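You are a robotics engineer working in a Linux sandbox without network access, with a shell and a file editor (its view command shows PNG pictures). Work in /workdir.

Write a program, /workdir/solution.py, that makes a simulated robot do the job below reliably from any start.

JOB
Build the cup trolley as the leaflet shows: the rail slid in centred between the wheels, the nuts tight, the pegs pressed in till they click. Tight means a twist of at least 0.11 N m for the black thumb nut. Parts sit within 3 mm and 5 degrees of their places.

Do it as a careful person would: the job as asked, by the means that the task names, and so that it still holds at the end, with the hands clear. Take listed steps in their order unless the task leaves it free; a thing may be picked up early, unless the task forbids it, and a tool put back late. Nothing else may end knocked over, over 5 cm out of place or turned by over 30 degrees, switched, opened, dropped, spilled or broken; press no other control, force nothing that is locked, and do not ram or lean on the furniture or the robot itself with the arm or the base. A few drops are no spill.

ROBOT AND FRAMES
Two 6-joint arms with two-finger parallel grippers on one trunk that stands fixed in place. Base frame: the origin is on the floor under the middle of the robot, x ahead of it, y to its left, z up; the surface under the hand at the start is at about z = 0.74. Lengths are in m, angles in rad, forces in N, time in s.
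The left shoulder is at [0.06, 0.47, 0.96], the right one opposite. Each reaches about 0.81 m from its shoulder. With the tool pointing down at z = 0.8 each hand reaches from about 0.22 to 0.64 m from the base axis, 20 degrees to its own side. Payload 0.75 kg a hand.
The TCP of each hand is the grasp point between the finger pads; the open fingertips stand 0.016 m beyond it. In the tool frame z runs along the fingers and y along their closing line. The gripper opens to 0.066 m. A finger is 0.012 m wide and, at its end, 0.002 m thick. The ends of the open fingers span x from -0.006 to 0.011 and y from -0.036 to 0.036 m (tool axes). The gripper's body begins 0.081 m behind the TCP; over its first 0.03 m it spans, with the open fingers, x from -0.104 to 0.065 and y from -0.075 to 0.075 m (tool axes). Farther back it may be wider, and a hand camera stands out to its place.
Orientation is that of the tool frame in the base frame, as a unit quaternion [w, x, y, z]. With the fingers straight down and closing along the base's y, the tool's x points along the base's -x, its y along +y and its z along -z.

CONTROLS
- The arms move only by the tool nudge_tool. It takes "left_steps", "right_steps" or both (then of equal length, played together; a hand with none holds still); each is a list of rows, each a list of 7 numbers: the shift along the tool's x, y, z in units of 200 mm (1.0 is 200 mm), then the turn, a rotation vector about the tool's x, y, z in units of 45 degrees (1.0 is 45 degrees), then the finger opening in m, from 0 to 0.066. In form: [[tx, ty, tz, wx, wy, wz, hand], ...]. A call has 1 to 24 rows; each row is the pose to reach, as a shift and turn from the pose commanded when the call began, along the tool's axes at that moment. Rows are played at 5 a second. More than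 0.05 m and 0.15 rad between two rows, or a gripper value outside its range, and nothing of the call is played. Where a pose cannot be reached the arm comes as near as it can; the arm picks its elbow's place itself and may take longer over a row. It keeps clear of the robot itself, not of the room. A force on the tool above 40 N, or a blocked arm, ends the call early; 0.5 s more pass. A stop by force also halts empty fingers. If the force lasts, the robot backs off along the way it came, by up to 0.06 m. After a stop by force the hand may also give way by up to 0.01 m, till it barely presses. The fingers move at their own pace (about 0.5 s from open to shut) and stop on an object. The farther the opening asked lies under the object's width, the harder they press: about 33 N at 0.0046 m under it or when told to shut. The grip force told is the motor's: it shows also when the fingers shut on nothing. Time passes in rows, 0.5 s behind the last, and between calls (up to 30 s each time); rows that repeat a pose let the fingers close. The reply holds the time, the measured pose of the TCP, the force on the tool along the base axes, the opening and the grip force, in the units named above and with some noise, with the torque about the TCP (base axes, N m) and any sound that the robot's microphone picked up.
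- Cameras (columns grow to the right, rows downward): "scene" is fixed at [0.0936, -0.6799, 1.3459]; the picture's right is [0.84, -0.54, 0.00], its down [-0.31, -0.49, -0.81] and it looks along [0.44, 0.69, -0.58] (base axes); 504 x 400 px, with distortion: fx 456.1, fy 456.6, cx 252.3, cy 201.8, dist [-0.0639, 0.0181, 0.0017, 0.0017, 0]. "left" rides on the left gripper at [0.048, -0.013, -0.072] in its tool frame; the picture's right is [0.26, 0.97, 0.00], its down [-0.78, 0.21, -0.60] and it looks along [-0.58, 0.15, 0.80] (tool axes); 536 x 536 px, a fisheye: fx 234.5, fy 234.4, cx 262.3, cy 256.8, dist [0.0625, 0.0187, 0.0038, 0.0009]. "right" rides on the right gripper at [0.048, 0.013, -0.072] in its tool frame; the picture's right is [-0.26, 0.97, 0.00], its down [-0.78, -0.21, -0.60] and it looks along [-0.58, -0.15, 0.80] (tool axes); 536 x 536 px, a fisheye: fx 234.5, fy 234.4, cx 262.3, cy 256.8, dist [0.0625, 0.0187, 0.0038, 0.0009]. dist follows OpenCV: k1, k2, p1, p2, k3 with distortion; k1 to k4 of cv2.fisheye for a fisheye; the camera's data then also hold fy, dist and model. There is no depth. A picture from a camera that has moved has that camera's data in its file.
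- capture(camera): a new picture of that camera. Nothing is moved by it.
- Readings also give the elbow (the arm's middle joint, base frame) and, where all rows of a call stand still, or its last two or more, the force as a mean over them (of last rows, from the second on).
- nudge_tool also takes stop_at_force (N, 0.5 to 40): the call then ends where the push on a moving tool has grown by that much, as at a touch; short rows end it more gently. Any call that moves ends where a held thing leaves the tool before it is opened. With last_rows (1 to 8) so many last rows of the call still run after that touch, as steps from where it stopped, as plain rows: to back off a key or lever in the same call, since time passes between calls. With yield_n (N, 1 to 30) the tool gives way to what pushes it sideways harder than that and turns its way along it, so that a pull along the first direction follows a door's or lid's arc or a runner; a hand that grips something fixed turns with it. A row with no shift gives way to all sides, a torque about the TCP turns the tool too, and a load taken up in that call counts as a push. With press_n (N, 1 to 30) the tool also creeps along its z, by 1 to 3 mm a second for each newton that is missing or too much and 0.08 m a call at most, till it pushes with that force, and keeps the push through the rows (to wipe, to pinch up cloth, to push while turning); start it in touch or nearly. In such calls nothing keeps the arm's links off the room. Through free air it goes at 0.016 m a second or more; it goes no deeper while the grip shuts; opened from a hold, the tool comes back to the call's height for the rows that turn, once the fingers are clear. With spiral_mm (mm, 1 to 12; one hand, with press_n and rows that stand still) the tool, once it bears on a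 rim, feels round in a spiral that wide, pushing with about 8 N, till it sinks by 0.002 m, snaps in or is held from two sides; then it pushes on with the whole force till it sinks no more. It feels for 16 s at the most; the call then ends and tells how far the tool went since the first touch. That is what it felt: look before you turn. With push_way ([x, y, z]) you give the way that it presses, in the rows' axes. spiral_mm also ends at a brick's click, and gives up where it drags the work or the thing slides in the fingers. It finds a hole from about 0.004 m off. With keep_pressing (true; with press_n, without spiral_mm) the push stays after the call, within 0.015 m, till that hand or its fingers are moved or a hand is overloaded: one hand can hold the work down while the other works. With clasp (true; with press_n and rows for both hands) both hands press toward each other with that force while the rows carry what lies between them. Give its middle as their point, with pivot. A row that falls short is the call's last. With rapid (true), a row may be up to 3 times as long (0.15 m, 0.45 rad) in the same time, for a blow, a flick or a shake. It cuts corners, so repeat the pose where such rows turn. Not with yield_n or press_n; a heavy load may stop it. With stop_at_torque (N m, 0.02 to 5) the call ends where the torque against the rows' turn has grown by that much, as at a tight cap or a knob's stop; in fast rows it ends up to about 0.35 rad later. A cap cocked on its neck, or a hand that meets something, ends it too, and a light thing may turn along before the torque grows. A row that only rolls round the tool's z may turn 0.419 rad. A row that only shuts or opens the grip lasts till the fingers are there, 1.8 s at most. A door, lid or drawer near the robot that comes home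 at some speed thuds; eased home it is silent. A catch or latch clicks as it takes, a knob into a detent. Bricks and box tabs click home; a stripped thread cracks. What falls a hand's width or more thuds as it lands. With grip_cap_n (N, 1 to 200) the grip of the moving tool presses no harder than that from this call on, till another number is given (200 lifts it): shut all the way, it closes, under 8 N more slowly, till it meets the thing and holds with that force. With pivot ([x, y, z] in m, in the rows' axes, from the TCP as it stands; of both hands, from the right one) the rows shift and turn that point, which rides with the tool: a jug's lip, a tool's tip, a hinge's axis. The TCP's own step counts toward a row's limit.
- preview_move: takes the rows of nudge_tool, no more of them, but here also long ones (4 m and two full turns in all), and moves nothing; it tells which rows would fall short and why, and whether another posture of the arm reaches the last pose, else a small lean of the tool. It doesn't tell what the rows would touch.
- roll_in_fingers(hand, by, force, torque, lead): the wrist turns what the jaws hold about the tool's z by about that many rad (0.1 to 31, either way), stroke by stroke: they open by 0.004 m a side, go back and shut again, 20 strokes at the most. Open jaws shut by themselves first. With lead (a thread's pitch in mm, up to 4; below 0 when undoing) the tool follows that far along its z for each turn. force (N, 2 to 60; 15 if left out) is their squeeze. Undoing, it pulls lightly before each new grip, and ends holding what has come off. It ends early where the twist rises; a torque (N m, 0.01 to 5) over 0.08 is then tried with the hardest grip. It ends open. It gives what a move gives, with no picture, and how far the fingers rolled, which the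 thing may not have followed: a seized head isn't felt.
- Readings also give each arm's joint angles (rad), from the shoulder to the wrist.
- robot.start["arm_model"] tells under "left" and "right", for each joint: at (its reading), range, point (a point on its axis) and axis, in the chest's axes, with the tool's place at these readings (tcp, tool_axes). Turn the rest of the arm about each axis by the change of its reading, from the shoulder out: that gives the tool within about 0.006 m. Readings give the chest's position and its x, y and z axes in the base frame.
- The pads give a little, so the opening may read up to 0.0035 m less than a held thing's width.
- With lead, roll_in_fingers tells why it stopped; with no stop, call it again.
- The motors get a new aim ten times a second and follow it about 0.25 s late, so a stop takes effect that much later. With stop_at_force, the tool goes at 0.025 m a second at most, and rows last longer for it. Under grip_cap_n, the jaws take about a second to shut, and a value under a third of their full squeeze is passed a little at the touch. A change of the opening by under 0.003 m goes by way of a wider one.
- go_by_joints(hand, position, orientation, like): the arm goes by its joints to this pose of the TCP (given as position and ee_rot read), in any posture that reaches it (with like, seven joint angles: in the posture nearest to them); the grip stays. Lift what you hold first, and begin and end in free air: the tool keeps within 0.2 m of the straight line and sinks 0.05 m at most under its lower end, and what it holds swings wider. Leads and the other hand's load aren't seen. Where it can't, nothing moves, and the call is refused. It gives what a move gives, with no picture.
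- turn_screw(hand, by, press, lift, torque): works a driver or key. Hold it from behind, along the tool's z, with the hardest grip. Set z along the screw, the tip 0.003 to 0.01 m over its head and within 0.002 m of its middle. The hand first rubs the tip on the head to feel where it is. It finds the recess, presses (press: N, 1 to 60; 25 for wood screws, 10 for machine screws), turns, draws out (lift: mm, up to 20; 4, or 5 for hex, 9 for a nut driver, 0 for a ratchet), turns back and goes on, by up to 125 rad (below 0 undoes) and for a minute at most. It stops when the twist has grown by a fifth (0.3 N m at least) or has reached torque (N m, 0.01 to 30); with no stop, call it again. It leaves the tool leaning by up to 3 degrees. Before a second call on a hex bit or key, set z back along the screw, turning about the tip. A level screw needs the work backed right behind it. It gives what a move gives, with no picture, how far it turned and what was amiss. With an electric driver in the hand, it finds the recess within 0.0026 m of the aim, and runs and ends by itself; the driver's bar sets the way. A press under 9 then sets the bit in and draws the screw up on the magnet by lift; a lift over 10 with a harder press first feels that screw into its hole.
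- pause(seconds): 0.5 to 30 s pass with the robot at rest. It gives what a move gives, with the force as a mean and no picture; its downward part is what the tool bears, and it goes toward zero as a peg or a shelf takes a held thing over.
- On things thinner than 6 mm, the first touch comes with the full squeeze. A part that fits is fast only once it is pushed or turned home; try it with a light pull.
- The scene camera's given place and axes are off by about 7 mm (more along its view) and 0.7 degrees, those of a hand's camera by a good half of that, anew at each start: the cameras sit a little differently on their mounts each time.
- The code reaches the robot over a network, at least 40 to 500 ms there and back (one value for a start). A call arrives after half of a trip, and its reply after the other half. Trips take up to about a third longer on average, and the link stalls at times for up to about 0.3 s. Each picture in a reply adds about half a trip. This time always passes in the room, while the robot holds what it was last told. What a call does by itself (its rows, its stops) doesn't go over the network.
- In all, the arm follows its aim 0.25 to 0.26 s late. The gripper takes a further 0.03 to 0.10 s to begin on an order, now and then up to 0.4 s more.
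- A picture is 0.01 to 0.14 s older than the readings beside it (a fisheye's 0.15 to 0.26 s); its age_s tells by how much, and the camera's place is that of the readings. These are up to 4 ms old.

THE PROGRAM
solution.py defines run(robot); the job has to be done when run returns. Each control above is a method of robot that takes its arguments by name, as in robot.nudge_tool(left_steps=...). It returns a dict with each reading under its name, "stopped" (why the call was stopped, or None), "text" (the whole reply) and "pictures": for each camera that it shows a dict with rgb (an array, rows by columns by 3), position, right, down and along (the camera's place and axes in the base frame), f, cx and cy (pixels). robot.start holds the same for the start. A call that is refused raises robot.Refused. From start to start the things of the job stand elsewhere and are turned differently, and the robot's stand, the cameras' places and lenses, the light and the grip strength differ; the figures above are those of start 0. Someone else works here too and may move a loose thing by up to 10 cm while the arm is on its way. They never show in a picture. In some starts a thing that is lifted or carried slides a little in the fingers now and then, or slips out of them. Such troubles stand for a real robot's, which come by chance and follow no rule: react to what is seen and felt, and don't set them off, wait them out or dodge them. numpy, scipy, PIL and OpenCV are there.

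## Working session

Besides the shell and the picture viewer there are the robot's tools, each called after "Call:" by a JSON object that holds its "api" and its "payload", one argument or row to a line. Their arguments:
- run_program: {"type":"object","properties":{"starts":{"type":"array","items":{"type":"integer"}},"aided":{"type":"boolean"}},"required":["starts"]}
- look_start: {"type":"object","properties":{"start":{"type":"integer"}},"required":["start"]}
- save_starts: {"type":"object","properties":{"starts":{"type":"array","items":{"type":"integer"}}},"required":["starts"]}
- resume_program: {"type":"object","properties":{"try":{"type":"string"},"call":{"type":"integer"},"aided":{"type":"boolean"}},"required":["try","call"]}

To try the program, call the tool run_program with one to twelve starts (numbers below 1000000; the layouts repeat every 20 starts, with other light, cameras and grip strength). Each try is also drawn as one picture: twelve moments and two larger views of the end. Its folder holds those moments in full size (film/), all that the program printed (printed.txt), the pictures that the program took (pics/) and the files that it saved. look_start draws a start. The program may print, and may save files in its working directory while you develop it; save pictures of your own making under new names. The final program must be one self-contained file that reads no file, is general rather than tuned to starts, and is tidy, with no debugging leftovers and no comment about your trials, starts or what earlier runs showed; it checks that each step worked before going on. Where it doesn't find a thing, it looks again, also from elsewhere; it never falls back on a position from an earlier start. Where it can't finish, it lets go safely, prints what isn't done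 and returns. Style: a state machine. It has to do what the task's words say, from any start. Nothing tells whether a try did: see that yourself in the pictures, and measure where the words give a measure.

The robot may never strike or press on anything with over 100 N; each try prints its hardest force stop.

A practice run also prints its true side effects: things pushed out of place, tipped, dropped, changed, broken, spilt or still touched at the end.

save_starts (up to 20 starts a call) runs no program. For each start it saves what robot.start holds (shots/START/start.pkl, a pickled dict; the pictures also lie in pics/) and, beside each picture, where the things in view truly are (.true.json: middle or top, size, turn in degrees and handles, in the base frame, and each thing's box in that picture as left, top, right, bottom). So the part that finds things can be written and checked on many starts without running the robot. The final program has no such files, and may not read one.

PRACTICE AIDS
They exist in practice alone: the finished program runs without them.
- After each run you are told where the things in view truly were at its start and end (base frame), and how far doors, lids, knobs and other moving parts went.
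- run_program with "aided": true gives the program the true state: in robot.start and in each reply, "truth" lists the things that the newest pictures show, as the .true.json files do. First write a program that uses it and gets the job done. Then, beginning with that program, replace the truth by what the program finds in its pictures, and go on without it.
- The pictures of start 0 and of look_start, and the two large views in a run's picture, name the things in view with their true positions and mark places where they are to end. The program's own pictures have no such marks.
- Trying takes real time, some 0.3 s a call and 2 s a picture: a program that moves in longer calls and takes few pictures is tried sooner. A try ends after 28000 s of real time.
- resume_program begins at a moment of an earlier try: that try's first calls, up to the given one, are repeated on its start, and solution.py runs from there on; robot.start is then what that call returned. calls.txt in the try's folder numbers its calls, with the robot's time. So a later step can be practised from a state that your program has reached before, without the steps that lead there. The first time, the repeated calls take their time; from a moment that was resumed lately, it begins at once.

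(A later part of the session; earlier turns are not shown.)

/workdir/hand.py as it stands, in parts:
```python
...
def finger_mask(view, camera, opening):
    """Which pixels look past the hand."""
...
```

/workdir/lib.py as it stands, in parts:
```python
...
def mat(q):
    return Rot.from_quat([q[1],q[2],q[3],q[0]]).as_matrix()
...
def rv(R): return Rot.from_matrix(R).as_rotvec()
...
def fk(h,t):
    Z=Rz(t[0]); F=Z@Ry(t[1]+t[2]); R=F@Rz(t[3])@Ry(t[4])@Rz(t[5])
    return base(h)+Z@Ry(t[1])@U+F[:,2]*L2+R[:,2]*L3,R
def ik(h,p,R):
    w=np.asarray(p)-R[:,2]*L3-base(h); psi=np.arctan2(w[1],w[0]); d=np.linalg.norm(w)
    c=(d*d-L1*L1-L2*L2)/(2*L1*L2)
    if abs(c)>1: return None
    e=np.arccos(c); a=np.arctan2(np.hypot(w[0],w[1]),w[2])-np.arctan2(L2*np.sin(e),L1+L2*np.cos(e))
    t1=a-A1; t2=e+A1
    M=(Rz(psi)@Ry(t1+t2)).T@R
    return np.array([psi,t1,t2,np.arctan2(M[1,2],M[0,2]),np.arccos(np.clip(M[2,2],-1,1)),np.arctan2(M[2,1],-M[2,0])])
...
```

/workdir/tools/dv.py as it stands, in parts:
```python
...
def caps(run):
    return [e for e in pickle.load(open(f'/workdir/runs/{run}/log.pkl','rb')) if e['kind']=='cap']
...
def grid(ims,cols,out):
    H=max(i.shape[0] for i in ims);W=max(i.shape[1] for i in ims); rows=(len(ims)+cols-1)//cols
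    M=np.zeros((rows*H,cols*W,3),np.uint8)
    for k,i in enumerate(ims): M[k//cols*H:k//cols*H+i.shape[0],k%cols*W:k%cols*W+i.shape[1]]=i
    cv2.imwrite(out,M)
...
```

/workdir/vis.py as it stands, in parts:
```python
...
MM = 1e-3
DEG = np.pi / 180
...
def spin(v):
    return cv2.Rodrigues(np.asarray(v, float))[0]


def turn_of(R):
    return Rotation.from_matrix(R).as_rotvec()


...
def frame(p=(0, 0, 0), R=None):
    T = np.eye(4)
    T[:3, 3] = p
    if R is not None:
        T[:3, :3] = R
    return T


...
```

```bash
cd /workdir && cat > tools/cal2.py <<'E'
import sys; sys.path.insert(0,'/workdir/tools')
from dv import *
from scipy.optimize import least_squares
R=pickle.load(open('/workdir/v/cal1.pkl','rb'))
def err(A,B): return np.r_[(A[:3,3]-B[:3,3])*1e3,turn_of(A[:3,:3]@B[:3,:3].T)/DEG]
def FK(h,t): p,R=lib.fk(h,t); return frame(p,R)
for out,objs in R:
    for h in ('left','right'):
        O=[o for o in out if o['h']==h and o['n']>=4]
        if len(O)<6: continue
        for o in O: o['t']=lib.ik(h,o['read'][:3,3],o['read'][:3,:3])
        W=np.array([1]*3+[4]*3)
        def f(x): return np.ravel([W*err(o['true'],FK(h,o['t']+x[:6]*DEG)) for o in O])
        s=least_squares(f,np.zeros(6),loss='cauchy'); r=s.fun.reshape(-1,6)/W
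        def g(x): return np.ravel([W*err(o['true'],frame(o['read'][:3,3]+x[:3]*MM,spin(x[3:]*DEG)@o['read'][:3,:3])) for o in O])
        s2=least_squares(g,np.zeros(6),loss='cauchy'); r2=s2.fun.reshape(-1,6)/W
        print(O[0]['s'],h,len(O),'joint',s.x.round(2),np.median(np.abs(r),0).round(2),'| const',s2.x.round(1),np.median(np.abs(r2),0).round(2))
E
python3 tools/cal2.py; python3 - <<'E'
import sys; sys.path.insert(0,'/workdir/tools')
from dv import *
ims=[]
for s,h,k in ((2,'right',0),(2,'right',5),(9,'left',0),(9,'right',1),(10,'left',0),(5,'right',6)):
    c=[c for c in caps(f'006_start{s}') if c['cam']==h][k]; ims.append(c['pic']['rgb'][...,::-1]); print(c['pic']['rgb'][100:140,250:290].mean((0,1)))
grid(ims,3,'/workdir/v/a.png')
E
```

```text
2 left 17 joint [-0.25  0.94 -1.08  1.49  1.02 -0.32] [0.37 0.58 0.49 0.1  0.11 0.05] | const [ 2.7  0.9 -2.7  1.5 -0.3 -0.4] [0.31 0.5  0.51 0.08 0.15 0.07]
3 left 16 joint [-0.41 -0.92  2.08 -0.25 -3.52 -1.65] [0.74 1.03 0.66 0.23 0.1  0.03] | const [-1.9 -3.2 -0.6 -2.1 -1.4  1.3] [0.83 0.43 1.16 0.19 0.21 0.11]
3 right 15 joint [ 0.02  0.03 -0.09  0.33 -0.1  -1.58] [0.23 0.32 0.22 0.1  0.11 0.04] | const [-0.2  1.3  0.4  0.2 -0.1  1.4] [0.56 0.34 0.34 0.2  0.16 0.06]
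5 left 13 joint [-0.12  0.19  0.08  0.26 -0.56 -1.38] [0.23 0.38 0.21 0.14 0.04 0.06] | const [ 0.7 -1.1 -1.7 -0.2 -0.2  1.1] [0.22 0.37 0.31 0.07 0.11 0.1 ]
5 right 16 joint [ 2.23  0.65 -0.74 -4.91 -0.21  3.14] [0.52 0.38 0.41 0.11 0.15 0.05] | const [-0.8  7.  -0.8 -2.6 -2.7  1. ] [0.85 0.44 0.89 0.62 0.37 0.23]
8 left 15 joint [-1.42 -0.01  0.86  3.11 -2.34 -2.35] [0.27 0.45 0.62 0.24 0.19 0.06] | const [ 0.2 -4.9 -3.1  0.4 -2.8 -0.4] [0.63 0.43 0.64 0.35 0.2  0.16]
8 right 17 joint [-0.49 -1.1   1.12  2.69 -1.27  0.03] [0.52 0.87 0.64 0.09 0.13 0.05] | const [-2.7  1.9  4.7  2.7  0.8 -1.6] [0.41 0.73 0.55 0.13 0.31 0.17]
9 left 10 joint [ 0.25 -0.65  1.26 -1.89 -2.46  1.54] [0.55 0.5  0.55 0.1  0.09 0.07] | const [-0.4 -3.6  1.1 -2.3 -0.3 -0.5] [0.56 1.08 1.07 0.11 0.26 0.06]
9 right 14 joint [ 0.82  0.95 -1.37 -2.55  1.31 -1.2 ] [0.61 0.59 0.12 0.04 0.11 0.03] | const [ 1.9  1.4 -1.4 -2.5 -1.   3. ] [0.63 0.42 0.19 0.13 0.22 0.18]
10 left 13 joint [-0.69  0.79 -0.58  1.7  -0.16 -0.88] [0.43 0.74 0.57 0.14 0.2  0.03] | const [ 1.  -2.9 -3.7  1.  -0.9 -0.5] [0.75 0.44 0.45 0.25 0.14 0.09]
10 right 14 joint [ 0.48  1.81 -2.62 -2.42  3.34  0.76] [1.11 0.76 0.48 0.07 0.18 0.05] | const [ 2.5 -1.6 -3.5 -3.3  0.3  0.5] [0.98 0.79 0.46 0.09 0.26 0.14]
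14 left 17 joint [-0.99  0.49 -0.21  2.73 -0.43  0.98] [0.36 0.35 0.68 0.12 0.17 0.06] | const [ 0.9 -1.9 -3.1  1.9 -1.9 -2.9] [0.63 0.48 0.73 0.24 0.24 0.17]
14 right 16 joint [ 0.8   0.53 -0.97 -1.56  1.1   1.15] [1.3  0.36 0.47 0.11 0.2  0.03] | const [-0.7  2.4 -0.1 -1.4 -0.4  0.2] [0.58 0.43 0.48 0.18 0.2  0.1 ]
17 left 16 joint [ 1.11  0.52 -0.64 -2.32  0.96  2.14] [0.37 0.47 0.31 0.12 0.16 0.1 ] | const [ 2.   2.7 -1.5 -0.8  1.9 -0.1] [0.33 1.1  0.34 0.16 0.14 0.16]
17 right 17 joint [-0.06  0.01 -0.11  0.8  -0.39  2.69] [0.32 0.31 0.28 0.09 0.14 0.04] | const [ 0.2  2.6  0.8  1.4  0.5 -3. ] [0.3  0.32 0.32 0.18 0.25 0.09]
[169.27875  171.1925   156.421875]
[146.918125 148.275    133.401875]
[167.68625 156.06625 128.81625]
[172.065    163.200625 137.74375 ]
[129.50875  117.568125  95.334375]
[143.720625 136.005    111.551875]
```

View /workdir/v/a.png

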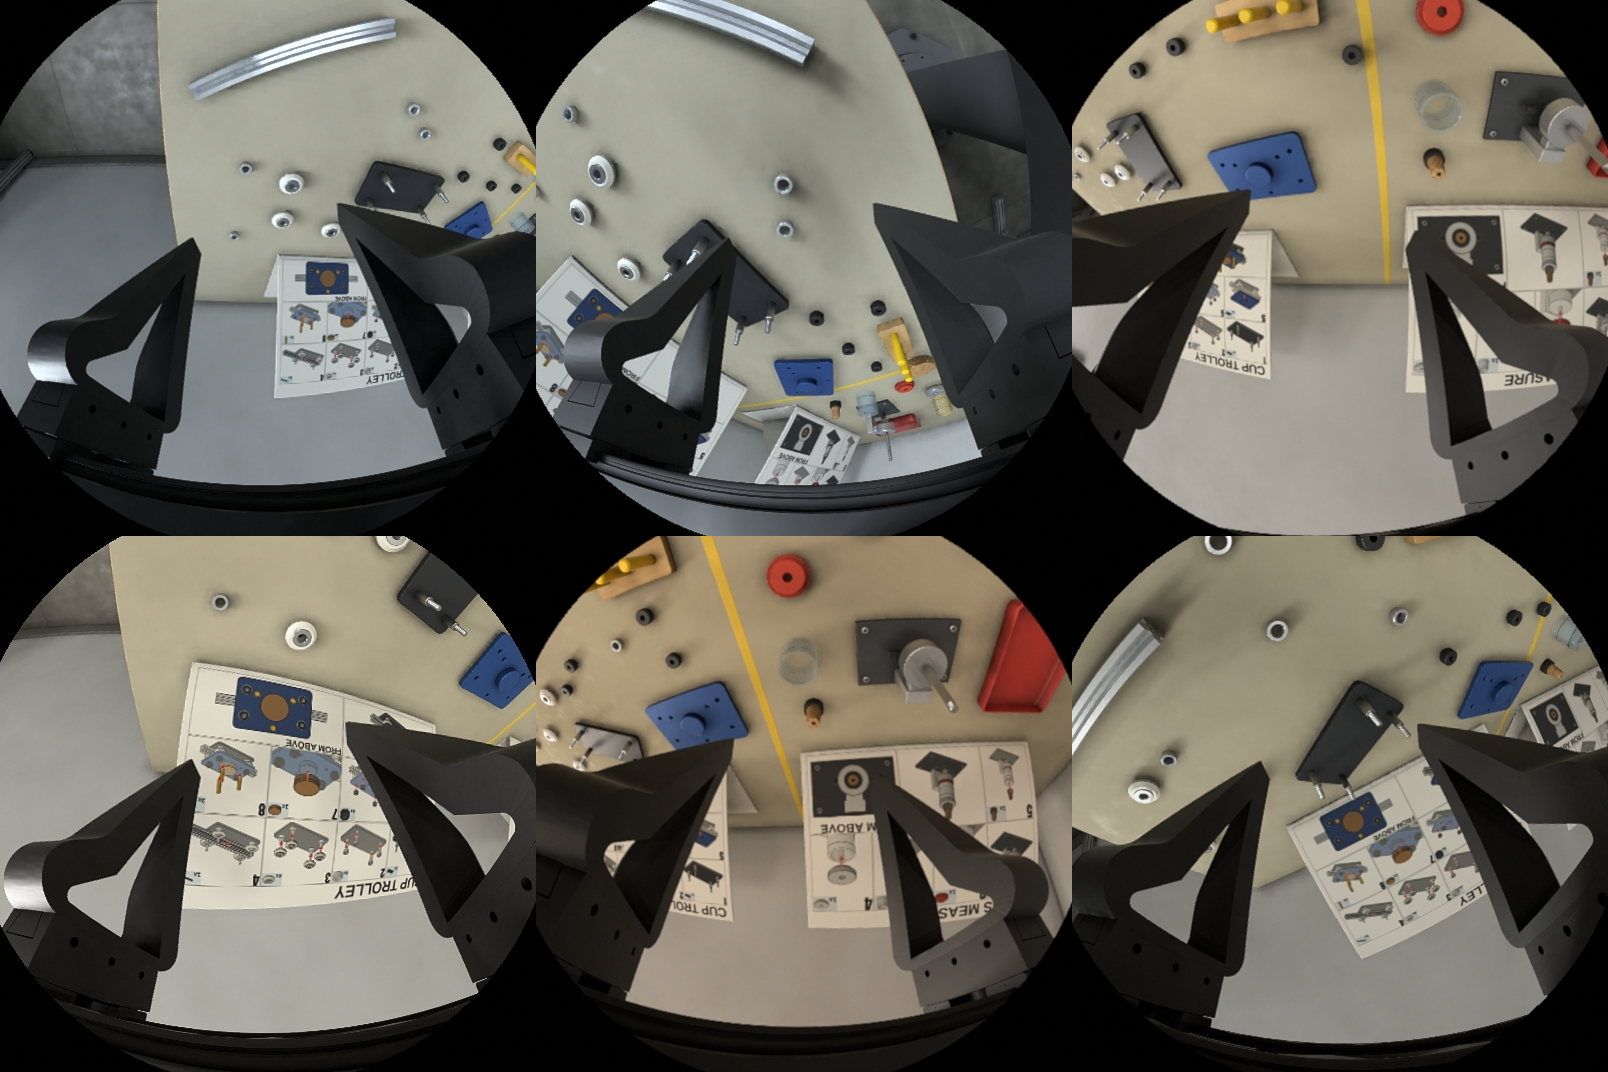

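```bash
cd /workdir
cat > tools/fr3.py <<'E'
import sys; sys.path.insert(0,'/workdir/tools')
from dv import *
np.set_printoptions(linewidth=200,suppress=True,precision=1)
def jac(h,t):
    p,R=lib.fk(h,t); J=[]
    for d in np.eye(6)*1e-6:
        q,S=lib.fk(h,t+d); J.append(np.r_[q-p,lib.rv(S@R.T)]/1e-6)
    return np.array(J).T
for s in (2,3,5,8,9,10,14,17):
    L=pickle.load(open(f'/workdir/runs/006_start{s}/log.pkl','rb'))
    print(s,len({(t['name'],tuple(t['centre'])) for e in L if e['kind']=='cap' for t in e['truth'] if 'peg' not in t['name']}))
for s in (3,10):
    L=pickle.load(open(f'/workdir/runs/006_start{s}/log.pkl','rb')); h='right'; last=None
    for e in L:
        if e['kind']=='cap': continue
        r=e['r']; t=lib.ik(h,np.array(r[h+'_position']),lib.mat(r[h+'_ee_rot'])); c=lib.ik(h,*e['cmd'][h])
        if last is not None and np.abs(c-last).max()<1e-6: continue
        F=r.get(h+'_mean force',r[h+'_wrist_force']); tau=jac(h,t).T@np.r_[F,r[h+'_moment']]
        if last is not None: print((c-last)*1e3,(t-c)*1e3,np.array2string(tau,precision=2))
        last=c
print(e['r']['text'])
E
python3 tools/fr3.py
```

```text
2 16
3 16
5 16
8 16
9 16
10 16
14 16
17 16
[  0.4  -6.4   9.5  -1.2 -13.    2.3] [-0.2  6.1  2.4 -0.5  0.5 -2.2] [ 0.04 -1.27 -1.77  0.01 -0.54  0.02]
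[ -766.7  -556.9   923.1     0.   -366.2 -1050.5] [ 7.4 25.5 -3.   0.5  7.7  8.1] [ 0.13  0.01 -2.65  0.09 -1.5   0.01]
[ 157.4  273.  -234.3    0.  -387.8    0. ] [-1.1  1.2 14.7 -3.4  4.3  8.8] [-0.07  0.41  2.53  0.    1.65  0.01]
[ -43.6  415.6 -544.2   -0.    41.4   -0. ] [ 4.2 -0.3 21.8 -1.3 -6.4 -1.2] [ 0.34  0.75  2.93  0.08  1.69 -0.04]
[ 517.5 -118.9  156.1   -0.    50.1    0. ] [-4.8 25.5 11.2  2.4  3.6 -8.9] [ 0.04  1.64  2.01 -0.08  0.6  -0.06]
[-165.   248.6 -237.6    0.  -272.8    0. ] [ 3.8  8.2  9.4 -3.4  2.4  1.8] [ 0.08  0.37  2.65  0.01  1.89 -0.02]
[-476.8 -184.4  501.4  515.1 -169.8   31.8] [ 0.6 46.   0.5 -0.3 -3.1 -3.2] [-0.56  0.89 -2.1   0.17 -1.48  0.05]
[  199.9    26.5  -148.6  -329.4   155.1 -1457. ] [ 0.1 17.9 10.  -7.8  3.2 13.1] [ 0.05  1.25  2.36 -0.07  0.99  0.02]
[  44.7   43.7  -38.3 -173.5  318.2 2083.3] [ 2.5  3.2 11.3 -5.2 -3.  -2.6] [ 0.18  0.46  2.45 -0.03  1.42 -0.06]
[ 381.5  353.4 -678.2  -12.9  426.3 -294.3] [-1.6  8.5 10.8 -3.8 -3.2  2.7] [ 0.12  1.19  3.35  0.    2.46 -0.01]
[  11.9 -189.5  437.7   32.1 -521.2 -969.6] [ 3.8 47.1  4.5 -7.3 -1.5  3.7] [ 0.19  0.13 -3.22  0.03 -2.22  0.01]
[-395.7  192.1 -458.   -33.3  518.5  712. ] [  1.6  -1.2  27.4   0.2 -12.3  -1.3] [-0.25  1.54  3.76 -0.03  2.69  0.  ]
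[  82.9  -93.4  252.7  231.6 -485.9 -172.1] [ -0.6  50.    0.1 -10.2   6.2  10.5] [-0.62 -0.13 -3.55  0.01 -2.66 -0.01]
[ 177.5 -115.8  268.3   10.3 -234.6 -788.6] [-2.8 49.6 -2.8 -4.5  7.8  0.4] [-0.46  0.34 -3.12  0.07 -2.06 -0.01]
[ -61.   -53.7   27.5 -239.9  286.1  854.6] [ 2.  43.   8.5  0.6 -7.4 -4.1] [ 0.12  1.21 -1.11  0.08 -1.43  0.01]
[30.  0. -0. 30.  0. 30.] [-2.2 41.9  7.8 -6.8 -0.2  0. ] [-0.06  1.71  0.51 -0.08 -0.32 -0.01]
[-60.   0.   0. -60.   0. -60.] [ 1.  42.   5.5  5.2  1.2  2.7] [-0.    0.74 -1.21  0.08 -1.01  0.07]
[ 30. -60.  30.  30.  30.  30.] [-1.8 44.7  2.7 -6.9 -9.4  1.9] [-0.    0.2  -2.95 -0.1  -2.34 -0.08]
[  0.  60. -60.   0. -60.   0.] [-1.1  6.7  7.3  0.6  4.4  0.9] [ 0.03  0.35  2.48 -0.05  1.83 -0.  ]
[-431.3 -797.2  725.4    0.   306.4   -0. ] [ 2.  25.2  1.   0.6 -8.   2.7] [ 0.13 -0.11 -2.69  0.08 -1.92  0.  ]
[  0.4  -6.2   8.2  -0.9 -10.9   2.4] [-0.   6.   2.4  0.9  0.5 -2. ] [-0.47 -1.23 -1.81 -0.18 -0.48  0.01]
[-277.5 -438.7  776.3    0.  -337.6 -561.3] [ 4.  25.   2.6  1.9 -1.6  8.2] [ 0.33  0.11 -2.36  0.19 -1.34  0.01]
[ 157.4  273.  -234.3    0.  -387.8    0. ] [ 2.   2.4 10.2 -4.2  7.4  9.8] [-0.03  0.68  2.8  -0.04  1.65  0.  ]
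[ -43.6  415.6 -544.2   -0.    41.4   -0. ] [ 2.6  0.5 23.5 -2.2 -8.8  4. ] [0.41 1.08 3.24 0.17 1.84 0.02]
[ 517.5 -118.9  156.1   -0.    50.1    0. ] [-8.6 28.9 10.4  0.5  1.6 -5.7] [-0.11  1.92  1.81 -0.06  0.4   0.  ]
[-165.   248.6 -237.6    0.  -272.8    0. ] [ 0.6 -3.7 25.7  1.9  2.3 -5.5] [0.07 0.78 3.19 0.11 2.06 0.07]
[   68.   -112.3   321.6   416.3  -106.6 -1221.7] [-4.4 41.1  4.2  3.3 -7.7 -5.4] [-0.49  0.65 -2.49  0.08 -1.8  -0.03]
[-181.1   64.6 -129.2 -257.5  230.3   34.2] [-0.6  6.3 18.  -2.4 -6.6 -4.1] [ 0.11  0.95  3.34 -0.06  1.84  0.04]
[ 337.5  301.2 -471.6 -132.4  123.9 1426.6] [-1.2  7.4 12.1 -1.5 -0.6 -3.9] [ 0.05  1.22  3.67 -0.02  2.51 -0.01]
[ -37.8  -76.8   90.3 -341.8  -86.7  190.5] [ 4.4 52.4 -1.3  5.1  2.  -1.1] [ 0.8  -0.11 -3.45 -0.05 -2.6   0.03]
[ 141.6 -174.9  295.2  225.2   89.4 -485.2] [-4.7 49.6 -1.6  1.  -2.1 -0.5] [ 0.16  0.28 -2.78 -0.09 -2.24 -0.01]
[ -597.9  -165.3   285.    164.   -179.1 -1175.5] [ 3.1 43.5 -8.4 -0.9 10.7  1.5] [ 0.03  0.68 -1.52 -0.04 -1.05 -0.05]
[ 267.2  305.2 -564.1 -201.5  215.5 1465.1] [ -3.    1.7  24.7   2.  -10.8  -3.4] [-0.32  1.03  3.61  0.1   2.39 -0.02]
[ 285.3 -165.6  298.3   42.9  -22.4 1004.7] [-3.7 45.1  1.2 -0.3  1.1 -8.3] [ 0.17 -0.08 -3.3  -0.15 -2.22 -0.08]
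[ -317.7     2.8    39.     84.8    28.5 -1238.7] [ 1.9 26.8 14.9 -0.9 -5.9  2.3] [ 0.23  1.01  0.57 -0.03 -0.11 -0.05]
[30.  0. -0. 30.  0. 30.] [-2.1 25.9 14.7 -5.6 -4.5 -0.4] [-0.17  1.05  0.69 -0.13  0.06 -0.04]
[-60.   0.   0. -60.   0. -60.] [ 2.9 24.6  4.8  0.8  1.7  1.9] [0.02 1.41 2.45 0.14 1.24 0.08]
[ 30. -60.  30.  30.  30.  30.] [ -6.2  42.6   1.5   1.5  -6.4 -10.7] [-0.14 -0.24 -3.32 -0.1  -2.45 -0.03]
[  0.  60. -60.   0. -60.   0.] [-5.3  6.1 13.5 -0.4  3.8 -9.2] [-0.38  0.62  3.1  -0.07  2.1   0.  ]
[ -82.3 -288.8  472.7    0.    50.6   -0. ] [ 5.  41.3 -6.3  2.9 -2.2  3.4] [ 0.1   0.09 -2.76  0.19 -2.01  0.1 ]
[-349.  -508.5  252.7    0.   255.7    0. ] [  3.6  32.5  -3.9   0.3 -12.5   2.4] [-0.04 -0.3  -2.41 -0.02 -1.63  0.03]
clock: 129.7
left_position: [0.3016, 0.3984, 0.9736]
left_ee_rot: [-0.009, 0.145, 0.989, 0.001]
left_wrist_force: [6.6, -2.5, 0.5]
left_moment: [-0.04, -0.18, -0.01]
left_grip_width: 0.0662
left_grasp_force: 0.0
left_joint angles: [0.288, -0.295, 0.0, 2.175, 0.0, 1.281, -0.003]
left_elbow: [0.0324, 0.4771, 1.2636]
right_position: [0.3002, -0.4003, 0.9743]
right_ee_rot: [-0.007, -0.14, 0.99, -0.001]
right_wrist_force: [1.2, 0.0, -0.3]
right_moment: [-0.01, 0.0, -0.01]
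right_grip_width: 0.0657
right_grasp_force: 0.1
right_joint angles: [0.283, -0.304, 0.0, 2.18, 0.0, 1.281, 0.002]
right_elbow: [0.0263, -0.4774, 1.2626]
left joints allow a turn about the tool's z of: [2.967, -2.967]
chest position: [-0.0, 0.0, 0.9602]
chest axes: [[1.0, 0.0, 0.0], [0.0, 1.0, 0.0], [0.0, 0.0, 1.0]]
```

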